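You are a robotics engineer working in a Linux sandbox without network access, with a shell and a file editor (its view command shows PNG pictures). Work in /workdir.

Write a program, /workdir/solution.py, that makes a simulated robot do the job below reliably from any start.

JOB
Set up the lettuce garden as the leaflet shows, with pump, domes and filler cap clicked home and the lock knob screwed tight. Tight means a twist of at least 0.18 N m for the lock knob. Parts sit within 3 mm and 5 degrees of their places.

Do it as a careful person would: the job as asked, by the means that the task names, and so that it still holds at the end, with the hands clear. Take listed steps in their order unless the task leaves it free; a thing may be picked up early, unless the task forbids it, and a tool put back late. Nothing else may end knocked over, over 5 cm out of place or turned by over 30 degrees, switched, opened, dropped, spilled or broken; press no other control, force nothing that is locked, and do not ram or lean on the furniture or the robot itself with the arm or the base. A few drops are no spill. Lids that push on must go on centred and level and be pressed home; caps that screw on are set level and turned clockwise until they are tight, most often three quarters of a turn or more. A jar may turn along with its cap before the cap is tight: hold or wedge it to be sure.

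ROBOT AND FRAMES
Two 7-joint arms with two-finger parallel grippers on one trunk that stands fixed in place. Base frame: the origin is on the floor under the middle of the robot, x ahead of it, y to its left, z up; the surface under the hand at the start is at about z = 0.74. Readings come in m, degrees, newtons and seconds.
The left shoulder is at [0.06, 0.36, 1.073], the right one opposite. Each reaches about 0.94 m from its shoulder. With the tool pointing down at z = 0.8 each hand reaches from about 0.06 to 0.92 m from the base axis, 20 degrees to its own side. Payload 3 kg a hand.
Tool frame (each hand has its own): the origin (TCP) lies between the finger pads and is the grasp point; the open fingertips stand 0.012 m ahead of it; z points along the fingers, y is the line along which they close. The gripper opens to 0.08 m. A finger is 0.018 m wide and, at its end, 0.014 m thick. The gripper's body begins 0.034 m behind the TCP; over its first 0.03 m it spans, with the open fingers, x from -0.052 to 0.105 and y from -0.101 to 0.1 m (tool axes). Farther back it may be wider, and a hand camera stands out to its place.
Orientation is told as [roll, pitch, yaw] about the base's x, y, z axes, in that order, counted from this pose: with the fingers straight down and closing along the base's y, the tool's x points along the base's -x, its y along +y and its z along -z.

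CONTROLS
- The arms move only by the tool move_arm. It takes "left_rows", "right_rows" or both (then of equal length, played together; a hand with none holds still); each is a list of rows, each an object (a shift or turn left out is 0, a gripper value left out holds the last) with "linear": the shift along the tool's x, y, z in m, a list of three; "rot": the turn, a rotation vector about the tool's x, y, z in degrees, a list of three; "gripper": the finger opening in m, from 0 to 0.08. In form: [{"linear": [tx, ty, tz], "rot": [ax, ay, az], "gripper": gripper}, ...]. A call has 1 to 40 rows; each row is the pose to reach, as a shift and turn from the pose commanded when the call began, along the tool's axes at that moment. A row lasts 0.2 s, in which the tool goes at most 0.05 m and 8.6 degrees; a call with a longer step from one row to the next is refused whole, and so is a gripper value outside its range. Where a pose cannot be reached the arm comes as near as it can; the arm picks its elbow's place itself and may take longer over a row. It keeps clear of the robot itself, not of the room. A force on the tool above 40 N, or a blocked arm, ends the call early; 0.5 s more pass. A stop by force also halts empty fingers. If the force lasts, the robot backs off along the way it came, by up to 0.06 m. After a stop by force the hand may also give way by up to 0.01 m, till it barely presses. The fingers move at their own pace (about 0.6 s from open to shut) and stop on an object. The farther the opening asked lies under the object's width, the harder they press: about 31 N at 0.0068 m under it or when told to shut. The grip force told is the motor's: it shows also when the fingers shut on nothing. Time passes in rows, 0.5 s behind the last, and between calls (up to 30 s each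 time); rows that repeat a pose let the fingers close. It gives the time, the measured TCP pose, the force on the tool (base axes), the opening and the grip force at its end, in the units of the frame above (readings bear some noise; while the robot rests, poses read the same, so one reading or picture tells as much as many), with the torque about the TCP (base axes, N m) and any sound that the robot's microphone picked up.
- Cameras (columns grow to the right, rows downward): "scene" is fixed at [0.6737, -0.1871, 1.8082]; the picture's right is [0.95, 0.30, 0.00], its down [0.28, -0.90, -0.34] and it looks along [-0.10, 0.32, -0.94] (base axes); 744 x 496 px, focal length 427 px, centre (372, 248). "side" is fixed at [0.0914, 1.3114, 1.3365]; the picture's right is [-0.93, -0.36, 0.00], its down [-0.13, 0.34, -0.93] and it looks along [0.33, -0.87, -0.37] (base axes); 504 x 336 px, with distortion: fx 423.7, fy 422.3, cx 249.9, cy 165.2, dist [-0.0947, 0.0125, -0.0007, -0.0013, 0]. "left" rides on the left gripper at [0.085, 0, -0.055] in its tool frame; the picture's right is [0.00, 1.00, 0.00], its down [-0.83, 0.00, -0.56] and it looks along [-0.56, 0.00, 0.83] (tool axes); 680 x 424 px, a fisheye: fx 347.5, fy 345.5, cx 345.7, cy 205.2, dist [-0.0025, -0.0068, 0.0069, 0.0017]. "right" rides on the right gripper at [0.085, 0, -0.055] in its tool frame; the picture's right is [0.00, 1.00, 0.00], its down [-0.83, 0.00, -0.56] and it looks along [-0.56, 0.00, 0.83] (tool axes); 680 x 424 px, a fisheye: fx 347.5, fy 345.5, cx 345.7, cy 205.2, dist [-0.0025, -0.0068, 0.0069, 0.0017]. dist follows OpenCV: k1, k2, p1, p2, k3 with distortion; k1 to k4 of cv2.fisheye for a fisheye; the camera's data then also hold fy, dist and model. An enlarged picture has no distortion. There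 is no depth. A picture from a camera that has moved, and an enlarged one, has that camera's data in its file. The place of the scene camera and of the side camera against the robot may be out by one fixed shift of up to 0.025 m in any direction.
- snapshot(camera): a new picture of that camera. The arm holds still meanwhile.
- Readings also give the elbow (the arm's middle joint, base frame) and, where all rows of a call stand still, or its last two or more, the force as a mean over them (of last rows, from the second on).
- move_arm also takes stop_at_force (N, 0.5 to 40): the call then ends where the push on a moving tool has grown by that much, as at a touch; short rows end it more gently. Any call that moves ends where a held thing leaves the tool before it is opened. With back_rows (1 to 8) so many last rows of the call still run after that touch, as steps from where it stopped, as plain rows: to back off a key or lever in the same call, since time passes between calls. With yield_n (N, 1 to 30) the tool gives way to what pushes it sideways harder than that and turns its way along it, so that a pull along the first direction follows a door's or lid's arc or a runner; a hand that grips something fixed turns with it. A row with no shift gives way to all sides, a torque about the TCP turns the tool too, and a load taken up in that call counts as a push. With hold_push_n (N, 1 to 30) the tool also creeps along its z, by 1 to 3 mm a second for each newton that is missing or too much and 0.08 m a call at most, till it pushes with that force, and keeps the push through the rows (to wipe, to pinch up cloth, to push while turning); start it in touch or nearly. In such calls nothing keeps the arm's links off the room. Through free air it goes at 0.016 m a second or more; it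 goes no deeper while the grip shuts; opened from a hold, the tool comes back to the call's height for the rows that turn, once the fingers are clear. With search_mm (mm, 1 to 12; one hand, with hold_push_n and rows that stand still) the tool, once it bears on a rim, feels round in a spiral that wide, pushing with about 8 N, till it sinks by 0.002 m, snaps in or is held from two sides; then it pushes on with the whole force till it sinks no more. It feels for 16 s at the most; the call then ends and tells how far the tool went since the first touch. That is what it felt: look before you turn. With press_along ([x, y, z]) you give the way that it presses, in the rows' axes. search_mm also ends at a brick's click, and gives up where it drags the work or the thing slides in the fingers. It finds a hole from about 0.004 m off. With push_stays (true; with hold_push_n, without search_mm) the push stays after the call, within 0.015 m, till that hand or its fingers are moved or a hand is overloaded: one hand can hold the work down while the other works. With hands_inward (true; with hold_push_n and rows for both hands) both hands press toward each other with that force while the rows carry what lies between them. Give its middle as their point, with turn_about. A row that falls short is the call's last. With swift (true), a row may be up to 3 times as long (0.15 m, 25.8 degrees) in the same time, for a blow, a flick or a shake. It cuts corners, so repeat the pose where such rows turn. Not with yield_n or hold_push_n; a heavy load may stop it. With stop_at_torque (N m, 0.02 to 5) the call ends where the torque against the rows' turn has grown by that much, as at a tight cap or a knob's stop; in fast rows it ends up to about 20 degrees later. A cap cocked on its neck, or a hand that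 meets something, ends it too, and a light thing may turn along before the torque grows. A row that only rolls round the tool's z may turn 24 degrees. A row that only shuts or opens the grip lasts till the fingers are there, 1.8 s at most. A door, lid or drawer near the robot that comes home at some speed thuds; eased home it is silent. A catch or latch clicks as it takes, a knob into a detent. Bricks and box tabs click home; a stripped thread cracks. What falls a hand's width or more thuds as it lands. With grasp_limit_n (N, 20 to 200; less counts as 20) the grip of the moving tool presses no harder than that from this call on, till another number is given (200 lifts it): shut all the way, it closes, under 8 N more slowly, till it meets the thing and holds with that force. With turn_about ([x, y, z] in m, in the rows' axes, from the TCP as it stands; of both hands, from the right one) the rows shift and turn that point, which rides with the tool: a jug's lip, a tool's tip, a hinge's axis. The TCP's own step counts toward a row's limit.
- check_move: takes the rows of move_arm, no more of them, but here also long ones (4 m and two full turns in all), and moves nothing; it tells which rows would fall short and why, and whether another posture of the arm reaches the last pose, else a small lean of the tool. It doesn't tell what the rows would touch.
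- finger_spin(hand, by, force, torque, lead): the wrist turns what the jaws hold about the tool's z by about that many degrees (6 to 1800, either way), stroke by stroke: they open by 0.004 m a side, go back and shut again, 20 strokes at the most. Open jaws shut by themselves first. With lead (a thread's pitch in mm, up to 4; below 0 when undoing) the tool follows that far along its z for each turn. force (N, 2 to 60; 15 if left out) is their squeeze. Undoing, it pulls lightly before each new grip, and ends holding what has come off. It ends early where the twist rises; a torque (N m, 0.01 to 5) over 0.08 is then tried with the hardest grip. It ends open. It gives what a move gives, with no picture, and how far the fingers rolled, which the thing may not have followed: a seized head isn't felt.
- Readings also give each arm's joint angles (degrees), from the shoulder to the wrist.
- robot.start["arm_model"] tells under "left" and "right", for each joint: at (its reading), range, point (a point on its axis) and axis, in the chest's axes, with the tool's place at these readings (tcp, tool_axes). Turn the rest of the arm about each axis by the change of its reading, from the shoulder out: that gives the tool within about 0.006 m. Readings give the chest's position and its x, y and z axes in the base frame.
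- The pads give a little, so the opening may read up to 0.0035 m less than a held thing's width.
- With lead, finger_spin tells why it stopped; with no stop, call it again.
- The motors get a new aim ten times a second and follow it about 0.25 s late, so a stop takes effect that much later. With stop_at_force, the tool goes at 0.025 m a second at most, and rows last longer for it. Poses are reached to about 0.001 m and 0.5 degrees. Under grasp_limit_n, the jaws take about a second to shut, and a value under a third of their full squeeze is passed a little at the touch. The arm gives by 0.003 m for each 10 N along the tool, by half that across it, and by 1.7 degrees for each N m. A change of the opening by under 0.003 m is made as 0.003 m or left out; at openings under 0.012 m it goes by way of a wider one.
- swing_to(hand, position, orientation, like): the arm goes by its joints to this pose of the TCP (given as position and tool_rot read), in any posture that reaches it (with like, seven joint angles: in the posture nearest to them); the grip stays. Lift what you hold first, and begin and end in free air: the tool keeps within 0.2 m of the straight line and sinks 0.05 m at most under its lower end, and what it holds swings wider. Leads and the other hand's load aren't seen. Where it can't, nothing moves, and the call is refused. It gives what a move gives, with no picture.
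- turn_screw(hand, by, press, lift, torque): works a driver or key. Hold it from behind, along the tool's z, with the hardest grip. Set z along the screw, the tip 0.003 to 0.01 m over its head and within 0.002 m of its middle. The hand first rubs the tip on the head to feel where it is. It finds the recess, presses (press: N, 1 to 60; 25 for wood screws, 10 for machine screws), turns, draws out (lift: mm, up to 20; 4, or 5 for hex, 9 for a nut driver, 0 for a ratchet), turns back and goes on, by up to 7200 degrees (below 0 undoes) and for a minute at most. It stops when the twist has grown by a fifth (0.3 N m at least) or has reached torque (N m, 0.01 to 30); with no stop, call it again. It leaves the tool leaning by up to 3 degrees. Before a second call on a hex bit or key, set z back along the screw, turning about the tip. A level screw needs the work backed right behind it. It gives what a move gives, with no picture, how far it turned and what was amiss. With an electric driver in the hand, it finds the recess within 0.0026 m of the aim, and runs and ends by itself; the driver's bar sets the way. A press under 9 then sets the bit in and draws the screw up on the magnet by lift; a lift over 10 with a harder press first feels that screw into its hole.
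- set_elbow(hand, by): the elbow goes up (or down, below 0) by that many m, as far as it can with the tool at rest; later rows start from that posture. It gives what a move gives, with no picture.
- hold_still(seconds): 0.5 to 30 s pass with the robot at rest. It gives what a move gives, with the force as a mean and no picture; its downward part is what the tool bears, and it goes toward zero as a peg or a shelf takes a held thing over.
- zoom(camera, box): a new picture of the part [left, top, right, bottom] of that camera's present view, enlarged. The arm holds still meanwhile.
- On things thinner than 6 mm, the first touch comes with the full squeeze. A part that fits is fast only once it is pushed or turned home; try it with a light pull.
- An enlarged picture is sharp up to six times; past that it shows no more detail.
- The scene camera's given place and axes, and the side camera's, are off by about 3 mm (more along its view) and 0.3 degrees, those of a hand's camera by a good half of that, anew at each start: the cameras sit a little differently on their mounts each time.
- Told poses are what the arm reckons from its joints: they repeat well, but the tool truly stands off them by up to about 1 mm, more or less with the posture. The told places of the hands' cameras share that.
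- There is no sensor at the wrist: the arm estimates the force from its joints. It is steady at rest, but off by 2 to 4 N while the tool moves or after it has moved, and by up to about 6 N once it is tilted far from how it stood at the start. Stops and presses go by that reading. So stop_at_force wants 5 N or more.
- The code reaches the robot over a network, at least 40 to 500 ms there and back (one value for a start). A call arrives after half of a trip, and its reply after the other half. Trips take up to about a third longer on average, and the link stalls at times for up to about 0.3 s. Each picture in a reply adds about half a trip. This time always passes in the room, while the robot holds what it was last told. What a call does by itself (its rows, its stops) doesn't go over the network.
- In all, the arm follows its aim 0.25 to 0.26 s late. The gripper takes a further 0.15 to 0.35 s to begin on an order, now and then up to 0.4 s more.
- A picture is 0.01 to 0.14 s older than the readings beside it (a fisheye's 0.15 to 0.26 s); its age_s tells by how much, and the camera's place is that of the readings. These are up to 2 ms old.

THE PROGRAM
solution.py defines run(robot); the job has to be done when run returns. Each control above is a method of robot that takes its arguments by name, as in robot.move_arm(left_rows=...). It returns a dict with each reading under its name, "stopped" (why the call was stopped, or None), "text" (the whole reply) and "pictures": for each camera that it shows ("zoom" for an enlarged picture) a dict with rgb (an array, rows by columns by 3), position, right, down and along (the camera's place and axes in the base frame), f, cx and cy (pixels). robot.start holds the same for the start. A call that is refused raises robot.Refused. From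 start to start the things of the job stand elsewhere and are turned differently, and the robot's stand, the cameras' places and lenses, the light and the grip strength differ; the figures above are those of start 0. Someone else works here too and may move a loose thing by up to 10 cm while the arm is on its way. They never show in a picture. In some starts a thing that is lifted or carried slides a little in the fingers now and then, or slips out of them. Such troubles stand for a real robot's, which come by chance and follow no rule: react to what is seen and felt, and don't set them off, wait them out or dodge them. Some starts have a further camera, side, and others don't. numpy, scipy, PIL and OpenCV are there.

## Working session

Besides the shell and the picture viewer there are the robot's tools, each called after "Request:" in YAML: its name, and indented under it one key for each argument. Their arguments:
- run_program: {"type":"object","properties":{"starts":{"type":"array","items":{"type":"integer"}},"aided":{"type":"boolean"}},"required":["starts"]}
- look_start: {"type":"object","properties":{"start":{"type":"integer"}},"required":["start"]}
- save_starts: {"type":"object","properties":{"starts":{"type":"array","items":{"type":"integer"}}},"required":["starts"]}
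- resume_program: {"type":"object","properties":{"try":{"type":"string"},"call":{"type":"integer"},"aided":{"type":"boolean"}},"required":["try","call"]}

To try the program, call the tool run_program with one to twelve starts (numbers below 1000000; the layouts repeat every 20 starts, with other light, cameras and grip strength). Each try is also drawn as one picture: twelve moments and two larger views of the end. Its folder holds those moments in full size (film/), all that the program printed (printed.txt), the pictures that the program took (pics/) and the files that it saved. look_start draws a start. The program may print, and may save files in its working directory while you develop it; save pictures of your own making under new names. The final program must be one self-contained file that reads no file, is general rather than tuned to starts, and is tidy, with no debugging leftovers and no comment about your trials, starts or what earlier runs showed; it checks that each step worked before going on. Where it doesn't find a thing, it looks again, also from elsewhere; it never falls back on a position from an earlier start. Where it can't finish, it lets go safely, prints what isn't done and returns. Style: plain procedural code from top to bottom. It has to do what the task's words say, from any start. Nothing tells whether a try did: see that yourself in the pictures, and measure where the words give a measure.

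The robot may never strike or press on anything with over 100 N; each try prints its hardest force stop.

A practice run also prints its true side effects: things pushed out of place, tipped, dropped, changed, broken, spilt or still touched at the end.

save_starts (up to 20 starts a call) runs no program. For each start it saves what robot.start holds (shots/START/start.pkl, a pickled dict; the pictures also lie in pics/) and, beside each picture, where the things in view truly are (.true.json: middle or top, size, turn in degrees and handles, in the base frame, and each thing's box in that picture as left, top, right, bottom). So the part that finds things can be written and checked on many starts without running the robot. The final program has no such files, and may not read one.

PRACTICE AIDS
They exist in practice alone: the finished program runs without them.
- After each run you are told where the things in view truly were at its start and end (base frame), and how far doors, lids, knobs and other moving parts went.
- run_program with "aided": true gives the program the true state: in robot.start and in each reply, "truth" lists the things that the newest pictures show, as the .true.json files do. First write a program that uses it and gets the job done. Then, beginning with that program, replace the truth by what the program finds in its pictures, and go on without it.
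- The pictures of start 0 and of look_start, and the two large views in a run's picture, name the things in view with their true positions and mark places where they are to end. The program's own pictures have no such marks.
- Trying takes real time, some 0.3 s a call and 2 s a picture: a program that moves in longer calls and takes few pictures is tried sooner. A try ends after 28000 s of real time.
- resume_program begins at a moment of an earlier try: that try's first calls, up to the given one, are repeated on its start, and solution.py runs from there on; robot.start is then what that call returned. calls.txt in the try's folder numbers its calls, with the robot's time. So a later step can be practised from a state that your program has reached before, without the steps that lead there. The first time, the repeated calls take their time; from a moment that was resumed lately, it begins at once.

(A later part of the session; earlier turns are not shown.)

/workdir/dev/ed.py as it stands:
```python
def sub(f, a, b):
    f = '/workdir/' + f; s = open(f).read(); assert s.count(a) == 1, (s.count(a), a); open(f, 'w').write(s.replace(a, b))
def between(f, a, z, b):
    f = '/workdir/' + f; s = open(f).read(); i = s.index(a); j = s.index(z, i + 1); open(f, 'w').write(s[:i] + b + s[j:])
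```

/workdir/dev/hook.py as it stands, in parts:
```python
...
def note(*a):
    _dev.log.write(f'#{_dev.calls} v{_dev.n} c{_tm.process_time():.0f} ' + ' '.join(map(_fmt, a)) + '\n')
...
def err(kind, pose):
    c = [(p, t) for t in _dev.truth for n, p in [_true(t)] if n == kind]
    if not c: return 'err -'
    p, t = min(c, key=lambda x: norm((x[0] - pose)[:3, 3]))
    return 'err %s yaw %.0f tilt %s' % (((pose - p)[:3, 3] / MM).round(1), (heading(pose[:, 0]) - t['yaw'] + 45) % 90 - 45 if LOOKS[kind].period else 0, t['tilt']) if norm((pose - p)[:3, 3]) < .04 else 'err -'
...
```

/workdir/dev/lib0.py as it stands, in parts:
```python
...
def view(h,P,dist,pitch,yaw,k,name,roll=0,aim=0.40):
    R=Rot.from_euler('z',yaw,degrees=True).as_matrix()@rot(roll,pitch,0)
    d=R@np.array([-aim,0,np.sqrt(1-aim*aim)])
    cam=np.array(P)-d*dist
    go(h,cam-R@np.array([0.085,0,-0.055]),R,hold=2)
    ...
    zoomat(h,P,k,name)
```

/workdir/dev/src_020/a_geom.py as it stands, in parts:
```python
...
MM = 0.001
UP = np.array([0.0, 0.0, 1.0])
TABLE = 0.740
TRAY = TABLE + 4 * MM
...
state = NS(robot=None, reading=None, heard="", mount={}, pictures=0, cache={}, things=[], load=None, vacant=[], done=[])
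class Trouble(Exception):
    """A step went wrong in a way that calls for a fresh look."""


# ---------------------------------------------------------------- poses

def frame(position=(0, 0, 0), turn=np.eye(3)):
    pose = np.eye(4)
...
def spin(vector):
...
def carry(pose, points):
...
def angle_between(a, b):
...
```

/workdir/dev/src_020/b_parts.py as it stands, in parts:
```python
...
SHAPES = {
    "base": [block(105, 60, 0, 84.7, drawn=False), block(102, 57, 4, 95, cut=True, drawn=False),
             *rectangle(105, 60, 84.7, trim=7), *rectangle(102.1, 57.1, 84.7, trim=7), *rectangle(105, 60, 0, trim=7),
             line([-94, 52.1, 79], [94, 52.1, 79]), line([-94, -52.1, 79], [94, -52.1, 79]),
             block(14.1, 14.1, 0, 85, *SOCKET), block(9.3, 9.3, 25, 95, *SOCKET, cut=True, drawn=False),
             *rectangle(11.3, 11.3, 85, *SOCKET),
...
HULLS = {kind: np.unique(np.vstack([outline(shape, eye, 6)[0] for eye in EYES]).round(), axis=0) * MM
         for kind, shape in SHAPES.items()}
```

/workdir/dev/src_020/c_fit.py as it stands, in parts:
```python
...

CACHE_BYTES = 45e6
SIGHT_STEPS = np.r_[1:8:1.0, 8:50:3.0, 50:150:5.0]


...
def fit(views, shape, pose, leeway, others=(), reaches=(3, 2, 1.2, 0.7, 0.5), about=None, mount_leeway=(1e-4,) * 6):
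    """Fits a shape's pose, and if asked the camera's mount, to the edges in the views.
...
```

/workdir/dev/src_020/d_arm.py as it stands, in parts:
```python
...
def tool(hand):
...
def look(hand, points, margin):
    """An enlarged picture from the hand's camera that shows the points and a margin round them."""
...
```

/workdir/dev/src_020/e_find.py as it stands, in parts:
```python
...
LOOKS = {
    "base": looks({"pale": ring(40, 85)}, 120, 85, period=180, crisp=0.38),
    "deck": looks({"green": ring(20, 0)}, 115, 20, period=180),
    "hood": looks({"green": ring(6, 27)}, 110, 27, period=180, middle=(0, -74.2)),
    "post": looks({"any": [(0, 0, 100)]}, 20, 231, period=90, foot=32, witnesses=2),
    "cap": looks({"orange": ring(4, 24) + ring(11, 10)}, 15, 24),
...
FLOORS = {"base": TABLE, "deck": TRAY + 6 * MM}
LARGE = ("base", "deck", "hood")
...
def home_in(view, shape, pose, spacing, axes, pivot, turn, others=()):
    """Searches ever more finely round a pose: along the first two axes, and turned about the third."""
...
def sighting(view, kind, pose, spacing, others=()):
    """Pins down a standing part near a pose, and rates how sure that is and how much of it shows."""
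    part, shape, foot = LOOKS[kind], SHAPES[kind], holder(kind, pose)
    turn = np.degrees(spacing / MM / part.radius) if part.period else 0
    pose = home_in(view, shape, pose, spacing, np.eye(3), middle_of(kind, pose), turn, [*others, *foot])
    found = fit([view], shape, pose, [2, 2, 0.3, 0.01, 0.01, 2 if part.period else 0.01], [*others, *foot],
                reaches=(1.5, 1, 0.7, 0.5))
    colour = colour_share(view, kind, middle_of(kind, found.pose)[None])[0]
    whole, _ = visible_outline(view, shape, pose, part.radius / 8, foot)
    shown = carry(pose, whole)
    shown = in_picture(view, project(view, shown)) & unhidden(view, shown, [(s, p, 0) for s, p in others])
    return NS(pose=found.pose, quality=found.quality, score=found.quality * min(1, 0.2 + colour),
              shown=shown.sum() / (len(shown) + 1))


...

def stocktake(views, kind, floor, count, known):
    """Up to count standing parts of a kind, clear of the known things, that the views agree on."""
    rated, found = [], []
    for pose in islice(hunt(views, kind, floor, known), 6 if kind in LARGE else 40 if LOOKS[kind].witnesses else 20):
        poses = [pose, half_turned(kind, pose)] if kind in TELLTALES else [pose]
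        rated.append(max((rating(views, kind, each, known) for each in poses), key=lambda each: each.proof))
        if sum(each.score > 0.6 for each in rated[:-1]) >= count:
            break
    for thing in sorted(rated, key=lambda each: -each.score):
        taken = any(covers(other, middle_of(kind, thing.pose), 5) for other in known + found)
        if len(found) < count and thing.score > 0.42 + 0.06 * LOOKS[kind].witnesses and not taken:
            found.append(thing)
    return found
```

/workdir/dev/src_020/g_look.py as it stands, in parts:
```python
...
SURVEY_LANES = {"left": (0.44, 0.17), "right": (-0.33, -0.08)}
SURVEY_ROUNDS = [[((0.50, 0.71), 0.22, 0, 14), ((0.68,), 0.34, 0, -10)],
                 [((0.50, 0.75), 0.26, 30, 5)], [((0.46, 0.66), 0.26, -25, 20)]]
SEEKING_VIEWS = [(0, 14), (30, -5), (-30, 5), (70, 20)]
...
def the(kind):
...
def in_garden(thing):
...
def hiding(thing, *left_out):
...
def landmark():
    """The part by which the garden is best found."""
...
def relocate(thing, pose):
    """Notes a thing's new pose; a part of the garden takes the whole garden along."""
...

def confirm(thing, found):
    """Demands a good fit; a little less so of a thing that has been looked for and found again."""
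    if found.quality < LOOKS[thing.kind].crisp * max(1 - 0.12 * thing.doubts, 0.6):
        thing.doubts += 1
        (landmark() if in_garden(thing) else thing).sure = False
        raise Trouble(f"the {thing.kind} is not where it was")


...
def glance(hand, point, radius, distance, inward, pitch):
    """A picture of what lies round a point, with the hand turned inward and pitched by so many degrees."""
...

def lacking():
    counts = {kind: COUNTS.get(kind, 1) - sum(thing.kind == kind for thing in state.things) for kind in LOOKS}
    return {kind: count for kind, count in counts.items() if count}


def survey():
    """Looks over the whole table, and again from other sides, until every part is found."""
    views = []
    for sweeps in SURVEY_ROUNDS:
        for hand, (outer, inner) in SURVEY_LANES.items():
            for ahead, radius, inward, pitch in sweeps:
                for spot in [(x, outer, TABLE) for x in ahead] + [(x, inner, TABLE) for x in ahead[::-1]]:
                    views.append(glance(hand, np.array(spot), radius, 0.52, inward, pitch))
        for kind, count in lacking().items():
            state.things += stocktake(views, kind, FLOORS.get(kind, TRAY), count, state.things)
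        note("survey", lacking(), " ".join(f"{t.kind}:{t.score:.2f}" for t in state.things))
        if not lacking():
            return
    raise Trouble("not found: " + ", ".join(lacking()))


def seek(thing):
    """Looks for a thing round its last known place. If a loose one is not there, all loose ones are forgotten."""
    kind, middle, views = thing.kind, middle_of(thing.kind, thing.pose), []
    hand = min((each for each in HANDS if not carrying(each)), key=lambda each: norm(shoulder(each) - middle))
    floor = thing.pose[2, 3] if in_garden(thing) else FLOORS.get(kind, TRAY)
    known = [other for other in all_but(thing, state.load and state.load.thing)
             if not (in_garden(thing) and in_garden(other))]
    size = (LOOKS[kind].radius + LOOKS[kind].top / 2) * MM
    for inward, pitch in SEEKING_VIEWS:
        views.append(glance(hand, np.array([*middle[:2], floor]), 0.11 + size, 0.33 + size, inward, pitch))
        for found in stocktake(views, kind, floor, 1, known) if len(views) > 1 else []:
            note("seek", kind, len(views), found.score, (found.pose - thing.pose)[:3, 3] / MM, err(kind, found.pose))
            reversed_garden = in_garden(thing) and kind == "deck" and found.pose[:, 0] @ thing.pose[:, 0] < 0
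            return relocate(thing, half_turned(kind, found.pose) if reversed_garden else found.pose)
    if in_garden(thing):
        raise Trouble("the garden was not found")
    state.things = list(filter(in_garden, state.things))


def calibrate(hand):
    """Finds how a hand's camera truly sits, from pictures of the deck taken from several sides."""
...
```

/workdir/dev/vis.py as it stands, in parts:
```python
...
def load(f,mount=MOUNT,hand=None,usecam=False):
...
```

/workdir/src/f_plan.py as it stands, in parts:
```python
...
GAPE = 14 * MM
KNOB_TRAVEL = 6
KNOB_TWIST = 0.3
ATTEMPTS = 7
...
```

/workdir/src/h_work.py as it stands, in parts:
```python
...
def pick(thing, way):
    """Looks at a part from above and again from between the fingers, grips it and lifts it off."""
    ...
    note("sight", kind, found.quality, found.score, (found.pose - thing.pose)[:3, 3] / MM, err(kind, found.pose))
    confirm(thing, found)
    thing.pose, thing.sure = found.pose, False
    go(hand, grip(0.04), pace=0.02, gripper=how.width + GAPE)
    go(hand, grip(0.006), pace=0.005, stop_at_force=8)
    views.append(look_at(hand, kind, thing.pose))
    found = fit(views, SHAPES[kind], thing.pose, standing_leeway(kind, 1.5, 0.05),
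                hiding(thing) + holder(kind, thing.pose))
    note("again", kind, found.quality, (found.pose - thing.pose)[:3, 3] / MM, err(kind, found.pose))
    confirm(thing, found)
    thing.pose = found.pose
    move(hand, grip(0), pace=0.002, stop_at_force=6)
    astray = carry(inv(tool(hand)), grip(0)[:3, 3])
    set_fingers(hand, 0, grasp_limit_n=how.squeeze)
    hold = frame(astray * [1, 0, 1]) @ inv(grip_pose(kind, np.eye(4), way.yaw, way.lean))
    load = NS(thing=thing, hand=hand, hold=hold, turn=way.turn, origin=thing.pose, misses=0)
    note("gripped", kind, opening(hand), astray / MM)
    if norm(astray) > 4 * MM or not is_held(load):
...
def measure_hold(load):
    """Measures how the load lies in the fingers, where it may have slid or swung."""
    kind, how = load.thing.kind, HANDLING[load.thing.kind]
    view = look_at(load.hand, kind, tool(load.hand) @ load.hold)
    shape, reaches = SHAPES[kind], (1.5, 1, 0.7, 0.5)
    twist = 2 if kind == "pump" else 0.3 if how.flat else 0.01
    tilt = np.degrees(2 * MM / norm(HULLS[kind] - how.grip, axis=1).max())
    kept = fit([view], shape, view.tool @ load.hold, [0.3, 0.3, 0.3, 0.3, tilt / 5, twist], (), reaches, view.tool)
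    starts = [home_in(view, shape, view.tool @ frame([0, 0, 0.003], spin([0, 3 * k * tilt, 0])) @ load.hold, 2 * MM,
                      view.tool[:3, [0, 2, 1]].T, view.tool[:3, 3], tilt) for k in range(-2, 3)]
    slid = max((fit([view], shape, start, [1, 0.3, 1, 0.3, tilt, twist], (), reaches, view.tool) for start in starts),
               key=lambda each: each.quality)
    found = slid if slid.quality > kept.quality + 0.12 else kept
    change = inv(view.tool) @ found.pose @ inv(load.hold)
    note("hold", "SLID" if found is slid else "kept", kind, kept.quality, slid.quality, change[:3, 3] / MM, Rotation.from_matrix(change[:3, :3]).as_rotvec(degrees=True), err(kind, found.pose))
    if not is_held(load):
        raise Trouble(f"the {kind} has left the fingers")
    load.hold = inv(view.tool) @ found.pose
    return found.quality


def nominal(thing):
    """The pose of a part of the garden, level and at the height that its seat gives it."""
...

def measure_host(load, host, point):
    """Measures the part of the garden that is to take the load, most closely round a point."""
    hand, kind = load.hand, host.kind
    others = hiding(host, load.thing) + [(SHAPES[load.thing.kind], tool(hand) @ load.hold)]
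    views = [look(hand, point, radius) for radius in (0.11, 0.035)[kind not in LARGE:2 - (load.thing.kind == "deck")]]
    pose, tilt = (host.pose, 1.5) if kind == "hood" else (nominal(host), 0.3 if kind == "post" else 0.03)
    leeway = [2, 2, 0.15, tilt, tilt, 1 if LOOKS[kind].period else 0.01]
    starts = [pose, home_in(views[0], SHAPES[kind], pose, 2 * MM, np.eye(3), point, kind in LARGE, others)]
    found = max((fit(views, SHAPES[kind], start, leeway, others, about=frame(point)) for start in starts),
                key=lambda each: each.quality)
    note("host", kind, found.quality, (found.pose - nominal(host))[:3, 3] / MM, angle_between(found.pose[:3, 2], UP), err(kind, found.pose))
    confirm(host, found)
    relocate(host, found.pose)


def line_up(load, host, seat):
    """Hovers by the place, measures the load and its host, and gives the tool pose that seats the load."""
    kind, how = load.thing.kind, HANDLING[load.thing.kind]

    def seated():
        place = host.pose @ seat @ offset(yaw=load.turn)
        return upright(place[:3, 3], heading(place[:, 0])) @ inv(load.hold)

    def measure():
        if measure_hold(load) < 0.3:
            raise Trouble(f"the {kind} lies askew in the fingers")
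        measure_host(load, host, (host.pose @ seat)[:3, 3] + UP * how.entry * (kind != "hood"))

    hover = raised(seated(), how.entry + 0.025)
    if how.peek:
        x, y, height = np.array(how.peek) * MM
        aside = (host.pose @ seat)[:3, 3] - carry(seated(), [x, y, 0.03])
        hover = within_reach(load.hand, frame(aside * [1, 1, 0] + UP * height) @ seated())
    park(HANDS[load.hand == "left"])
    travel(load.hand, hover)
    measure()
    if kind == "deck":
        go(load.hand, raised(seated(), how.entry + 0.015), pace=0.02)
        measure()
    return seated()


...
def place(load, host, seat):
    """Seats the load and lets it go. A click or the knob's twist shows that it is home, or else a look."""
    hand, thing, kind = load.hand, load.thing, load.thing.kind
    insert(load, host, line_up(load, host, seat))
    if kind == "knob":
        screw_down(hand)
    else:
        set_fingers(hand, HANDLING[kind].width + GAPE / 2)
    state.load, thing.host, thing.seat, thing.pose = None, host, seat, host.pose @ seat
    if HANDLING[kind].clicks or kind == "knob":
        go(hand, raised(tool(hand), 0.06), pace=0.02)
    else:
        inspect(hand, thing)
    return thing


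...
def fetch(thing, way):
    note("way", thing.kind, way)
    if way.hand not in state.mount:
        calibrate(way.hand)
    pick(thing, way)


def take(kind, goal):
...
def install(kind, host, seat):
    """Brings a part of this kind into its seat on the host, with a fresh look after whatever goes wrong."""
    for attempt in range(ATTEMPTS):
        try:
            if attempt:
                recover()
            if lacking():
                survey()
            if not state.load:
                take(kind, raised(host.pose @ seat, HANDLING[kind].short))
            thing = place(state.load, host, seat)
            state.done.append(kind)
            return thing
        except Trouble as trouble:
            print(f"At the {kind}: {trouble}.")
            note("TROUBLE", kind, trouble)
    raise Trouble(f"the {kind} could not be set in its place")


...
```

```bash
cd /workdir; diff -r dev/src_020 src; grep -n "close_views" src/*.py; ls /tmp/bash_jobs.*/ | tail -3; ps aux --sort=-%cpu | head -4 | cut -c1-150
```

```text
diff -r dev/src_020/f_plan.py src/f_plan.py
5c5
<              short=0.0, clicks=False, peek=None):
---
>              short=0.0, slack=4.0, clicks=False, peek=None):
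9c9,10
<     its place to its seat, and short how much of that it slides by itself because the fingers cannot follow.
---
>     its place to its seat, short how much of that it slides by itself because the fingers cannot follow, and
>     slack how much higher than its seat it may seem to be when it is home.
13c14,15
<               symmetry=symmetry, leans=leans, short=short * MM, flat=len(yaws) <= 4, clicks=clicks, peek=peek)
---
>               symmetry=symmetry, leans=leans, short=short * MM, slack=slack * MM, flat=len(yaws) <= 4, clicks=clicks,
>               peek=peek)
19,20c21,22
<                      peek=(80, 0, 100)),
<     "cap": handling((0, 0, 23.5), 16, 7, 22, squeeze=50, clicks=True),
---
>                      slack=2, peek=(80, 0, 100)),
>     "cap": handling((0, 0, 25), 16, 7, 22, squeeze=50, clicks=True),
diff -r dev/src_020/h_work.py src/h_work.py
156c156
<     if not how.clicks and left() > how.short + (0.002 if kind == "deck" else 0.004):
---
>     if not how.clicks and left() > how.short + how.slack:
175a176,188
> def settled(views, thing):
>     """The best fit to a part in or above its place, and whether it stands proud of its seat."""
>     kind, shape, others, fits = thing.kind, SHAPES[thing.kind], hiding(thing), []
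>     leeway = standing_leeway(kind, 1, 1.5 if kind in LARGE else 0.2)
>     for height in np.arange(0, min(HANDLING[kind].entry, 0.02), 0.004):
>         pose = raised(thing.pose, height)
>         for start in (pose, home_in(views[-1], shape, pose, 1.2 * MM, np.eye(3), pose[:3, 3], kind in LARGE, others)):
>             found = fit(views, shape, start, leeway, others)
>             found.proud = (middle_of(kind, found.pose) - middle_of(kind, thing.pose))[2] > HANDLING[kind].slack
>             fits.append(found)
>     return max(fits, key=lambda each: each.quality - 0.1 * each.proud)
> 
> 
178c191
<     kind, tilt = thing.kind, 1.5 if thing.kind in LARGE else 0.2
---
>     kind = thing.kind
181,187c194,199
<     views.append(look_at(hand, kind, thing.pose))
<     fits = [fit(views, SHAPES[kind], raised(thing.pose, height), standing_leeway(kind, 1, tilt), hiding(thing))
<             for height in np.arange(0, min(HANDLING[kind].entry, 0.02), 0.004)]
<     found = max(fits, key=lambda each: each.quality + 0.1 * (each is fits[0]))
<     proud = (middle_of(kind, found.pose) - middle_of(kind, thing.pose))[2]
<     note("placed", kind, found.quality, (found.pose - thing.pose)[:3, 3] / MM, angle_between(found.pose[:3, 2], UP), np.array([each.quality for each in fits]), err(kind, thing.pose))
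<     if found.quality < 0.2 or proud > (0.002 if kind == "deck" else 0.004):
---
>     found = settled([*views, look_at(hand, kind, thing.pose)], thing)
>     note("placed", kind, found.quality, (found.pose - thing.pose)[:3, 3] / MM, angle_between(found.pose[:3, 2], UP), found.proud, err(kind, thing.pose))
>     if found.proud or found.quality < 0.25:
>         found = settled(close_views(hand, thing), thing)
>         note("REPLACED", kind, found.quality, (found.pose - thing.pose)[:3, 3] / MM, angle_between(found.pose[:3, 2], UP), found.proud, err(kind, thing.pose))
>     if found.proud or found.quality < 0.2:
src/h_work.py:197:        found = settled(close_views(hand, thing), thing)
5d77be88514a
9df52cba95ea
b9ed606f18c9
USER       PID %CPU %MEM    VSZ   RSS TTY      STAT START   TIME COMMAND
root         1  0.4  0.3  65456 13660 ?        S<Ll 18:16   1:35 /process_api --firecracker-init --addr 0.0.0.0:2024 --max-ws-buffer-size 32768 --bloc
root      5430  0.3  0.0      0     0 ?        I    21:45   0:21 [kdamond.0]
```

```bash
cd /workdir; cat > /tmp/e2.py <<'EOF'
exec(open('/workdir/dev/ed.py').read())
# views from several sides
sub('src/g_look.py', '''def lacking():''', '''def views_of(hand, thing):
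    """Pictures of a thing from three sides."""
    hull = carry(thing.pose, HULLS[thing.kind])
    middle, size = (hull.min(0) + hull.max(0)) / 2, norm(np.ptp(hull, axis=0)) / 2
    return [glance(hand, middle, size + 0.005, 0.2 + size, *side) for side in SEEKING_VIEWS[:3]]


def lacking():''')
sub('src/h_work.py', 'close_views(hand, thing)', 'views_of(hand, thing)')
sub('src/g_look.py', '''def confirm(thing, found):''', '''def confirm(thing, found, rigour=1.0):''')
sub('src/g_look.py', '''LOOKS[thing.kind].crisp * max(1 - 0.12 * thing.doubts, 0.6)''', '''LOOKS[thing.kind].crisp * max(rigour - 0.12 * thing.doubts, 0.6)''')
sub('src/h_work.py', '''    note("again", kind, found.quality, (found.pose - thing.pose)[:3, 3] / MM, err(kind, found.pose))
    confirm(thing, found)''', '''    note("again", kind, found.quality, (found.pose - thing.pose)[:3, 3] / MM, err(kind, found.pose))
    confirm(thing, found, rigour=0.7)''')
# survey: a lower bar each round, and no endless repeats
between('src/g_look.py', 'def survey():', 'def seek(', '''def survey():
    """Looks over the whole table, and again from other sides, until every part is found."""
    views = []
    for bar, sweeps in SURVEY_ROUNDS:
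        for hand, (outer, inner) in SURVEY_LANES.items():
            for ahead, radius, inward, pitch in sweeps:
                for spot in [(x, outer, TABLE) for x in ahead] + [(x, inner, TABLE) for x in ahead[::-1]]:
                    views.append(glance(hand, np.array(spot), radius, 0.52, inward, pitch))
        for kind, count in lacking().items():
            state.things += stocktake(views, kind, FLOORS.get(kind, TRAY), count, state.things, bar)
        note("survey", lacking(), " ".join(f"{t.kind}:{t.score:.2f}" for t in state.things))
        if not lacking():
            return
    raise Impasse("not found: " + ", ".join(lacking()))


''')
sub('src/g_look.py', '''SURVEY_ROUNDS = [[((0.50, 0.71), 0.22, 0, 14), ((0.68,), 0.34, 0, -10)],
                 [((0.50, 0.75), 0.26, 30, 5)], [((0.46, 0.66), 0.26, -25, 20)]]''',
'''SURVEY_ROUNDS = [(0.42, [((0.50, 0.71), 0.22, 0, 14), ((0.68,), 0.34, 0, -10)]),
                 (0.39, [((0.50, 0.75), 0.26, 30, 5)]),
                 (0.34, [((0.46, 0.66), 0.26, -25, 20)])]''')
sub('src/e_find.py', 'def stocktake(views, kind, floor, count, known):', 'def stocktake(views, kind, floor, count, known, bar=0.42):')
sub('src/e_find.py', 'thing.score > 0.42 + 0.06', 'thing.score > bar + 0.06')
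sub('src/a_geom.py', '''    """A step went wrong in a way that calls for a fresh look."""
''', '''    """A step went wrong in a way that calls for a fresh look."""


class Impasse(Exception):
    """The job cannot go on."""
''')
sub('src/h_work.py', 'raise Trouble(f"the {kind} could not be set in its place")', 'raise Impasse(f"the {kind} could not be set in its place")')
sub('src/h_work.py', '''    except Trouble as trouble:
        undone''', '''    except (Trouble, Impasse) as trouble:
        undone''')
# the base
between('src/h_work.py', 'def measure_host(', 'def line_up(', '''def pin_down(hand, base):
    """Measures the bare base from three sides; in a single view its thin rim fits in several ways."""
    views = views_of(hand, base)
    starts = [frame([x * MM, y * MM, 0]) @ nominal(base) for x in (-3, 0, 3) for y in (-3, 0, 3)]
    found = max((fit(views, SHAPES["base"], start, [2, 2, 0.15, 0.03, 0.03, 1], hiding(base), FINE) for start in starts),
                key=lambda each: each.quality)
    note("pinned", "base", found.quality, (found.pose - nominal(base))[:3, 3] / MM, err("base", found.pose))
    confirm(base, found)
    relocate(base, found.pose)


def measure_host(load, host, point):
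    """Measures the part of the garden that is to take the load, most closely round a point."""
    hand, kind, deck = load.hand, host.kind, the("deck")
    held = [(SHAPES[load.thing.kind], tool(hand) @ load.hold)]
    others = hiding(host, load.thing) + held
    views = [look(hand, point, radius) for radius in (0.11, 0.035)[kind not in LARGE:2 - (load.thing is deck)]]
    if kind == "base" and in_garden(deck):
        found = sighting(views[0], "deck", nominal(deck), 2 * MM, hiding(deck, load.thing) + held)
        note("guide", "deck", found.quality, (found.pose - nominal(deck))[:3, 3] / MM, err("deck", found.pose))
        confirm(deck, found)
        relocate(deck, found.pose)
    pose, tilt = (host.pose, 1.5) if kind == "hood" else (nominal(host), 0.3 if kind == "post" else 0.03)
    leeway = [2, 2, 0.15, tilt, tilt, 1 if LOOKS[kind].period else 0.01]
    near, far = (fit(views, SHAPES[kind], start, leeway, others, about=frame(point))
                 for start in (pose, home_in(views[0], SHAPES[kind], pose, 2 * MM, np.eye(3), point, kind in LARGE, others)))
    found = far if far.quality > near.quality + 0.1 else near
    note("host", kind, found.quality, near.quality, far.quality, (found.pose - nominal(host))[:3, 3] / MM, angle_between(found.pose[:3, 2], UP), err(kind, found.pose))
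    confirm(host, found)
    relocate(host, found.pose)


''')
sub('src/h_work.py', '''        calibrate(way.hand)
    pick(thing, way)''', '''        calibrate(way.hand)
    if landmark().kind == "base":
        pin_down(way.hand, landmark())
    pick(thing, way)''')
sub('src/c_fit.py', 'CACHE_BYTES = 45e6\n', 'CACHE_BYTES = 45e6\nFINE = (1.5, 1, 0.7, 0.5)\n')
sub('src/e_find.py', '''[*others, *foot],
                reaches=(1.5, 1, 0.7, 0.5))''', '[*others, *foot], FINE)')
sub('src/h_work.py', '''    shape, reaches = SHAPES[kind], (1.5, 1, 0.7, 0.5)
''', '''    shape = SHAPES[kind]
''')
sub('src/h_work.py', '(), reaches, view.tool)\n    starts', '(), FINE, view.tool)\n    starts')
sub('src/h_work.py', '(), reaches, view.tool) for start', '(), FINE, view.tool) for start')
# the hood's sag
sub('src/h_work.py', '''    state.load, thing.host, thing.seat, thing.pose = None, host, seat, host.pose @ seat
''', '''    state.load, thing.host, thing.seat = None, host, seat
    thing.pose = host.pose @ seat @ frame(turn=spin([HOOD_SAG * (kind == "hood"), 0, 0]))
''')
sub('src/f_plan.py', 'KNOB_TRAVEL = 6\n', 'HOOD_SAG = 3.3\nKNOB_TRAVEL = 6\n')
EOF
python /tmp/e2.py && dev/mk.sh dev/m_run.py; grep -v '^   \.' runs/018_start66/log.txt | grep -E 'placed|TROUBLE|host' | head -8 | cut -c1-200; OMP_NUM_THREADS=1 python dev/t_insp.py all runs/018_start66 runs/020_start66
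```

```text
1445 solution.py
#87 v22 host base 0.616 [-0.94  2.37  0.02] 0.0209 err [0.7 0.8 0. ] yaw 0 tilt 0
#97 v24 placed pump 0.776 [0.13 0.11 0.26] 0.423 err [-0.1  0.7 -1. ] yaw 0 tilt 0
#110 v26 TROUBLE deck the left arm was stopped: stopped in row 7 (left hand): the held thing left the tool; the commanded pose is now the measured one
#139 v32 host base 0.768 [-0.58  0.38 -0.27] 0.0115 err [ 0.1  1.2 -0.3] yaw 0 tilt 0
#149 v34 placed deck 0.28 [-0.55  1.13  1.38] 0.205 err [ 0.3  0.1 -0.3] yaw 0 tilt 3
#191 v44 host deck 0.287 [1.2716, 0.6132, 0.7015] 0.00749 err [1.7 0.5 0.7] yaw 0 tilt 3
#191 v44 TROUBLE cap the deck is not where it was
#213 v49 host deck 0.295 [0.9977, -0.082, 0.7421] 0.0219 err [1.4 0.7 0.7] yaw 0 tilt 3
018_start66 v023 pump 0.86 False [-0.14  0.15  0.56] 0.5 0.5s
018_start66 v033 deck 0.81 True [0.04 0.68 3.2 ] 3.1 0.9s
020_start66 v029 deck 0.88 False [ 0.57 -0.01 -0.1 ] 0.3 0.8s
020_start66 v050 gauge 0.89 False [ 0.18  0.13 -0.97] 0.2 0.9s
020_start66 v057 basket 0.83 False [ 0.27 -0.44 -1.01] 0.2 1.6s
020_start66 v064 basket 0.75 False [ 0.74 -0.82 -1.22] 0.2 1.7s
020_start66 v071 basket 0.82 False [ 0.02 -0.02 -0.84] 0.1 1.6s
020_start66 v078 basket 0.78 False [ 0.5  -0.23 -1.2 ] 0.1 1.5s
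020_start66 v084 plug 0.46 False [ 0.91 -0.15 -0.25] 0.4 1.3s
020_start66 v090 plug 0.49 False [ 1.39 -0.63 -1.79] 0.2 0.8s
020_start66 v096 plug 0.38 False [1.5  0.45 0.01] 0.1 0.8s
020_start66 v102 plug 0.44 False [ 1.2  -0.95 -1.45] 0.1 1.0s
020_start66 v125 post 0.75 False [ 0.03  0.08 -0.3 ] 0.1 1.3s
020_start66 v131 hood 0.94 False [ 0.66 -1.13 -0.45] 3.4 4.3s
```

Request:
run_program:
  starts: [66,78,68,70,71,72]
  aided: true

```text
start 66: the program ran to its end; ended at 1443 s after 728 calls; force stops 0; side effects: none; picture: runs/021_start66/film.png
truly, at the start (base frame, m): garden base middle [0.559, 0.04, 0.782], turned 31.0 degrees; grow deck middle [0.612, 0.365, 0.757], turned -90.0 degrees; water gauge middle [0.575, 0.225, 0.785], turned -90.0 degrees; grow basket middle [0.512, 0.437, 0.771], turned -90.0 degrees; seed plug middle [0.453, 0.437, 0.774], turned -90.0 degrees; grow basket middle [0.512, 0.369, 0.771], turned -90.0 degrees; seed plug middle [0.453, 0.369, 0.774], turned -90.0 degrees; grow basket middle [0.512, 0.301, 0.771], turned -90.0 degrees; seed plug middle [0.453, 0.301, 0.774], turned -90.0 degrees; grow basket middle [0.512, 0.233, 0.771], turned -90.0 degrees; seed plug middle [0.453, 0.233, 0.774], turned -90.0 degrees; lamp post middle [0.656, -0.35, 0.859], turned -86.0 degrees; lamp hood middle [0.6, -0.211, 0.757], turned -86.0 degrees; water pump middle [0.64, 0.225, 0.768], turned -90.0 degrees; grow dome middle [0.458, -0.143, 0.762], turned -86.0 degrees; grow dome middle [0.463, -0.209, 0.762], turned -86.0 degrees
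truly, at the end (base frame, m): garden base middle [0.56, 0.04, 0.782], turned 31.0 degrees; grow deck middle [0.568, 0.028, 0.832], turned 31.0 degrees; water gauge middle [0.549, 0.058, 0.811], turned -119.0 degrees; grow basket middle [0.502, 0.018, 0.812], turned -103.0 degrees; seed plug middle [0.502, 0.018, 0.819], turned -89.0 degrees; grow basket middle [0.53, -0.028, 0.812], turned -103.0 degrees; seed plug middle [0.53, -0.027, 0.819], turned -118.0 degrees; grow basket middle [0.636, 0.037, 0.812], turned -103.0 degrees; seed plug middle [0.636, 0.038, 0.819], turned -118.0 degrees; grow basket middle [0.608, 0.083, 0.812], turned -134.0 degrees; seed plug middle [0.608, 0.083, 0.819], turned -90.0 degrees; lamp post middle [0.529, 0.09, 0.881], turned -59.0 degrees; lamp hood middle [0.556, 0.046, 0.978], turned 31.0 degrees; water pump middle [0.567, 0.028, 0.77], turned -149.0 degrees; grow dome middle [0.608, 0.083, 0.855], turned -121.0 degrees; grow dome middle [0.636, 0.037, 0.855], turned -50.0 degrees
At the pump: the left arm was stopped: stopped in row 5 (left hand): the held thing left the tool; the commanded pose is now the measured one.
At the pump: the left arm was stopped: stopped in row 5 (left hand): the held thing left the tool; the commanded pose is now the measured one.
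The lettuce garden is set up.

start 78: the program ran to its end; ended at 1323 s after 664 calls; force stops 0; side effects: none; picture: runs/021_start78/film.png
truly, at the start (base frame, m): garden base middle [0.566, 0.137, 0.782], turned 103.0 degrees; grow deck middle [0.602, 0.453, 0.757], turned -89.0 degrees; water gauge middle [0.566, 0.312, 0.785], turned -89.0 degrees; grow basket middle [0.501, 0.524, 0.771], turned -89.0 degrees; seed plug middle [0.442, 0.523, 0.774], turned -89.0 degrees; grow basket middle [0.502, 0.456, 0.771], turned -89.0 degrees; seed plug middle [0.443, 0.455, 0.774], turned -89.0 degrees; grow basket middle [0.502, 0.388, 0.771], turned -89.0 degrees; seed plug middle [0.443, 0.387, 0.774], turned -89.0 degrees; grow basket middle [0.503, 0.32, 0.771], turned -89.0 degrees; seed plug middle [0.444, 0.319, 0.774], turned -89.0 degrees; lamp post middle [0.65, -0.269, 0.859], turned -90.0 degrees; lamp hood middle [0.605, -0.126, 0.757], turned -90.0 degrees; water pump middle [0.631, 0.313, 0.768], turned -89.0 degrees; grow dome middle [0.422, 0.052, 0.758], turned -86.0 degrees; grow dome middle [0.469, -0.113, 0.762], turned -90.0 degrees
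truly, at the end (base frame, m): garden base middle [0.566, 0.137, 0.782], turned 103.0 degrees; grow deck middle [0.58, 0.14, 0.832], turned 103.0 degrees; water gauge middle [0.545, 0.132, 0.811], turned -92.0 degrees; grow basket middle [0.54, 0.195, 0.812], turned -94.0 degrees; seed plug middle [0.541, 0.195, 0.819], turned -93.0 degrees; grow basket middle [0.593, 0.206, 0.812], turned -118.0 degrees; seed plug middle [0.594, 0.207, 0.819], turned -62.0 degrees; grow basket middle [0.621, 0.087, 0.812], turned -121.0 degrees; seed plug middle [0.622, 0.087, 0.819], turned -63.0 degrees; grow basket middle [0.569, 0.073, 0.812], turned -45.0 degrees; seed plug middle [0.569, 0.073, 0.819], turned -91.0 degrees; lamp post middle [0.508, 0.124, 0.881], turned -77.0 degrees; lamp hood middle [0.559, 0.136, 0.978], turned 103.0 degrees; water pump middle [0.579, 0.14, 0.77], turned -76.0 degrees; grow dome middle [0.621, 0.087, 0.855], turned -89.0 degrees; grow dome middle [0.593, 0.206, 0.855], turned -32.0 degrees
The lettuce garden is set up.

start 68: the program ran to its end; ended at 1486 s after 799 calls; force stops 0; side effects: none; picture: runs/021_start68/film.png
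truly, at the start (base frame, m): garden base middle [0.589, 0.05, 0.782], turned 86.0 degrees; grow deck middle [0.671, 0.352, 0.757], turned -90.0 degrees; water gauge middle [0.634, 0.212, 0.785], turned -90.0 degrees; grow basket middle [0.571, 0.424, 0.771], turned -90.0 degrees; seed plug middle [0.512, 0.424, 0.774], turned -90.0 degrees; grow basket middle [0.571, 0.356, 0.771], turned -90.0 degrees; seed plug middle [0.512, 0.356, 0.774], turned -90.0 degrees; grow basket middle [0.571, 0.288, 0.771], turned -90.0 degrees; seed plug middle [0.512, 0.288, 0.774], turned -90.0 degrees; grow basket middle [0.571, 0.22, 0.771], turned -90.0 degrees; seed plug middle [0.512, 0.22, 0.774], turned -90.0 degrees; lamp post middle [0.741, -0.365, 0.859], turned -82.0 degrees; lamp hood middle [0.674, -0.232, 0.757], turned -82.0 degrees; water pump middle [0.699, 0.213, 0.768], turned -90.0 degrees; grow dome middle [0.528, -0.174, 0.762], turned -82.0 degrees; grow dome middle [0.538, -0.24, 0.762], turned -82.0 degrees
truly, at the end (base frame, m): garden base middle [0.588, 0.05, 0.782], turned 86.0 degrees; grow deck middle [0.603, 0.05, 0.832], turned 86.0 degrees; water gauge middle [0.567, 0.053, 0.811], turned -95.0 degrees; grow basket middle [0.572, -0.01, 0.812], turned -94.0 degrees; seed plug middle [0.571, -0.01, 0.819], turned -95.0 degrees; grow basket middle [0.626, -0.014, 0.812], turned -139.0 degrees; seed plug middle [0.626, -0.015, 0.819], turned -62.0 degrees; grow basket middle [0.634, 0.111, 0.812], turned -49.0 degrees; seed plug middle [0.634, 0.111, 0.819], turned -65.0 degrees; grow basket middle [0.58, 0.114, 0.812], turned -49.0 degrees; seed plug middle [0.58, 0.115, 0.819], turned -81.0 degrees; lamp post middle [0.53, 0.054, 0.881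], turned -94.0 degrees; lamp hood middle [0.582, 0.051, 0.978], turned 86.0 degrees; water pump middle [0.602, 0.049, 0.77], turned -94.0 degrees; grow dome middle [0.58, 0.114, 0.855], turned -86.0 degrees; grow dome middle [0.634, 0.111, 0.855], turned -40.0 degrees
At the knob: the knob did not go in.
At the knob: the knob did not come tight.
Stopped: not found: knob. Not done: knob.

start 70: the program ran to its end; ended at 1144 s after 657 calls; force stops 0; side effects: none; picture: runs/021_start70/film.png
truly, at the start (base frame, m): garden base middle [0.662, -0.021, 0.782], turned -95.0 degrees; grow deck middle [0.708, 0.306, 0.757], turned -88.0 degrees; water gauge middle [0.677, 0.165, 0.785], turned -88.0 degrees; grow basket middle [0.605, 0.374, 0.771], turned -88.0 degrees; seed plug middle [0.546, 0.372, 0.774], turned -88.0 degrees; grow basket middle [0.608, 0.306, 0.771], turned -88.0 degrees; seed plug middle [0.549, 0.304, 0.774], turned -88.0 degrees; grow basket middle [0.611, 0.238, 0.771], turned -88.0 degrees; seed plug middle [0.552, 0.236, 0.774], turned -88.0 degrees; grow basket middle [0.613, 0.171, 0.771], turned -88.0 degrees; seed plug middle [0.554, 0.168, 0.774], turned -88.0 degrees; lamp post middle [0.744, -0.417, 0.859], turned -92.0 degrees; lamp hood middle [0.702, -0.274, 0.757], turned -92.0 degrees; water pump middle [0.742, 0.168, 0.768], turned -88.0 degrees; grow dome middle [0.539, -0.092, 0.758], turned -154.0 degrees; grow dome middle [0.566, -0.258, 0.762], turned -92.0 degrees
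truly, at the end (base frame, m): garden base middle [0.655, -0.018, 0.782], turned -92.0 degrees; grow deck middle [0.642, -0.018, 0.832], turned -92.0 degrees; water gauge middle [0.678, -0.019, 0.811], turned -89.0 degrees; grow basket middle [0.618, 0.045, 0.812], turned -134.0 degrees; seed plug middle [0.618, 0.044, 0.819], turned -61.0 degrees; grow basket middle [0.672, 0.043, 0.812], turned -132.0 degrees; seed plug middle [0.671, 0.043, 0.819], turned -57.0 degrees; grow basket middle [0.613, -0.079, 0.812], turned -135.0 degrees; seed plug middle [0.613, -0.08, 0.819], turned -59.0 degrees; grow basket middle [0.667, -0.08, 0.812], turned -45.0 degrees; seed plug middle [0.667, -0.079, 0.819], turned -94.0 degrees; lamp post middle [0.714, -0.021, 0.881], turned -92.0 degrees; lamp hood middle [0.662, -0.019, 0.978], turned -92.0 degrees; water pump middle [0.641, -0.018, 0.77], turned -92.0 degrees; grow dome middle [0.667, -0.08, 0.855], turned 6.0 degrees; grow dome middle [0.613, -0.079, 0.855], turned -94.0 degrees
The lettuce garden is set up.

start 71: the program ran to its end; ended at 1177 s after 656 calls; force stops 0; side effects: none; picture: runs/021_start71/film.png
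truly, at the start (base frame, m): garden base middle [0.513, 0.084, 0.782], turned -83.0 degrees; grow deck middle [0.565, 0.404, 0.757], turned -87.0 degrees; water gauge middle [0.535, 0.262, 0.785], turned -87.0 degrees; grow basket middle [0.461, 0.47, 0.771], turned -87.0 degrees; seed plug middle [0.402, 0.468, 0.774], turned -87.0 degrees; grow basket middle [0.465, 0.403, 0.771], turned -87.0 degrees; seed plug middle [0.406, 0.4, 0.774], turned -87.0 degrees; grow basket middle [0.468, 0.335, 0.771], turned -87.0 degrees; seed plug middle [0.409, 0.332, 0.774], turned -87.0 degrees; grow basket middle [0.471, 0.267, 0.771], turned -87.0 degrees; seed plug middle [0.412, 0.264, 0.774], turned -87.0 degrees; lamp post middle [0.587, -0.311, 0.859], turned -91.0 degrees; lamp hood middle [0.543, -0.168, 0.757], turned -91.0 degrees; water pump middle [0.6, 0.265, 0.768], turned -87.0 degrees; grow dome middle [0.359, 0.032, 0.758], turned 107.0 degrees; grow dome middle [0.407, -0.154, 0.762], turned -91.0 degrees
truly, at the end (base frame, m): garden base middle [0.513, 0.084, 0.782], turned -83.0 degrees; grow deck middle [0.499, 0.083, 0.832], turned -83.0 degrees; water gauge middle [0.535, 0.087, 0.811], turned -81.0 degrees; grow basket middle [0.48, 0.019, 0.812], turned -80.0 degrees; seed plug middle [0.48, 0.019, 0.819], turned -79.0 degrees; grow basket middle [0.519, 0.148, 0.812], turned -125.0 degrees; seed plug middle [0.519, 0.148, 0.819], turned -65.0 degrees; grow basket middle [0.466, 0.141, 0.812], turned -127.0 degrees; seed plug middle [0.466, 0.141, 0.819], turned -67.0 degrees; grow basket middle [0.534, 0.025, 0.812], turned -36.0 degrees; seed plug middle [0.534, 0.025, 0.819], turned -81.0 degrees; lamp post middle [0.572, 0.09, 0.881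], turned -83.0 degrees; lamp hood middle [0.52, 0.084, 0.978], turned -83.0 degrees; water pump middle [0.499, 0.082, 0.77], turned -83.0 degrees; grow dome middle [0.466, 0.141, 0.855], turned 113.0 degrees; grow dome middle [0.534, 0.025, 0.855], turned -84.0 degrees
The lettuce garden is set up.

start 72: the program ran to its end; ended at 1490 s after 720 calls; force stops 0; side effects: none; picture: runs/021_start72/film.png
truly, at the start (base frame, m): garden base middle [0.695, 0.098, 0.782], turned -80.0 degrees; grow deck middle [0.712, 0.415, 0.757], turned -90.0 degrees; water gauge middle [0.675, 0.275, 0.785], turned -90.0 degrees; grow basket middle [0.612, 0.487, 0.771], turned -90.0 degrees; seed plug middle [0.553, 0.487, 0.774], turned -90.0 degrees; grow basket middle [0.612, 0.419, 0.771], turned -90.0 degrees; seed plug middle [0.553, 0.419, 0.774], turned -90.0 degrees; grow basket middle [0.612, 0.351, 0.771], turned -90.0 degrees; seed plug middle [0.553, 0.351, 0.774], turned -90.0 degrees; grow basket middle [0.612, 0.283, 0.771], turned -90.0 degrees; seed plug middle [0.553, 0.283, 0.774], turned -90.0 degrees; lamp post middle [0.751, -0.29, 0.859], turned -88.0 degrees; lamp hood middle [0.699, -0.15, 0.757], turned -88.0 degrees; water pump middle [0.74, 0.275, 0.768], turned -90.0 degrees; grow dome middle [0.5, -0.075, 0.758], turned 160.0 degrees; grow dome middle [0.563, -0.142, 0.762], turned -88.0 degrees
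truly, at the end (base frame, m): garden base middle [0.695, 0.098, 0.782], turned -80.0 degrees; grow deck middle [0.682, 0.096, 0.832], turned -80.0 degrees; water gauge middle [0.718, 0.102, 0.811], turned -95.0 degrees; grow basket middle [0.721, 0.04, 0.812], turned -80.0 degrees; seed plug middle [0.721, 0.041, 0.819], turned -95.0 degrees; grow basket middle [0.667, 0.031, 0.812], turned -123.0 degrees; seed plug middle [0.668, 0.032, 0.819], turned -63.0 degrees; grow basket middle [0.645, 0.151, 0.812], turned -64.0 degrees; seed plug middle [0.645, 0.151, 0.819], turned -64.0 degrees; grow basket middle [0.698, 0.162, 0.812], turned -52.0 degrees; seed plug middle [0.698, 0.162, 0.819], turned -97.0 degrees; lamp post middle [0.754, 0.108, 0.881], turned -80.0 degrees; lamp hood middle [0.702, 0.098, 0.978], turned -80.0 degrees; water pump middle [0.682, 0.096, 0.77], turned -80.0 degrees; grow dome middle [0.645, 0.151, 0.855], turned 170.0 degrees; grow dome middle [0.698, 0.162, 0.855], turned -35.0 degrees
At the gauge: the gauge is not where it was.
At the post: the post is not where it was.
The lettuce garden is set up.
```

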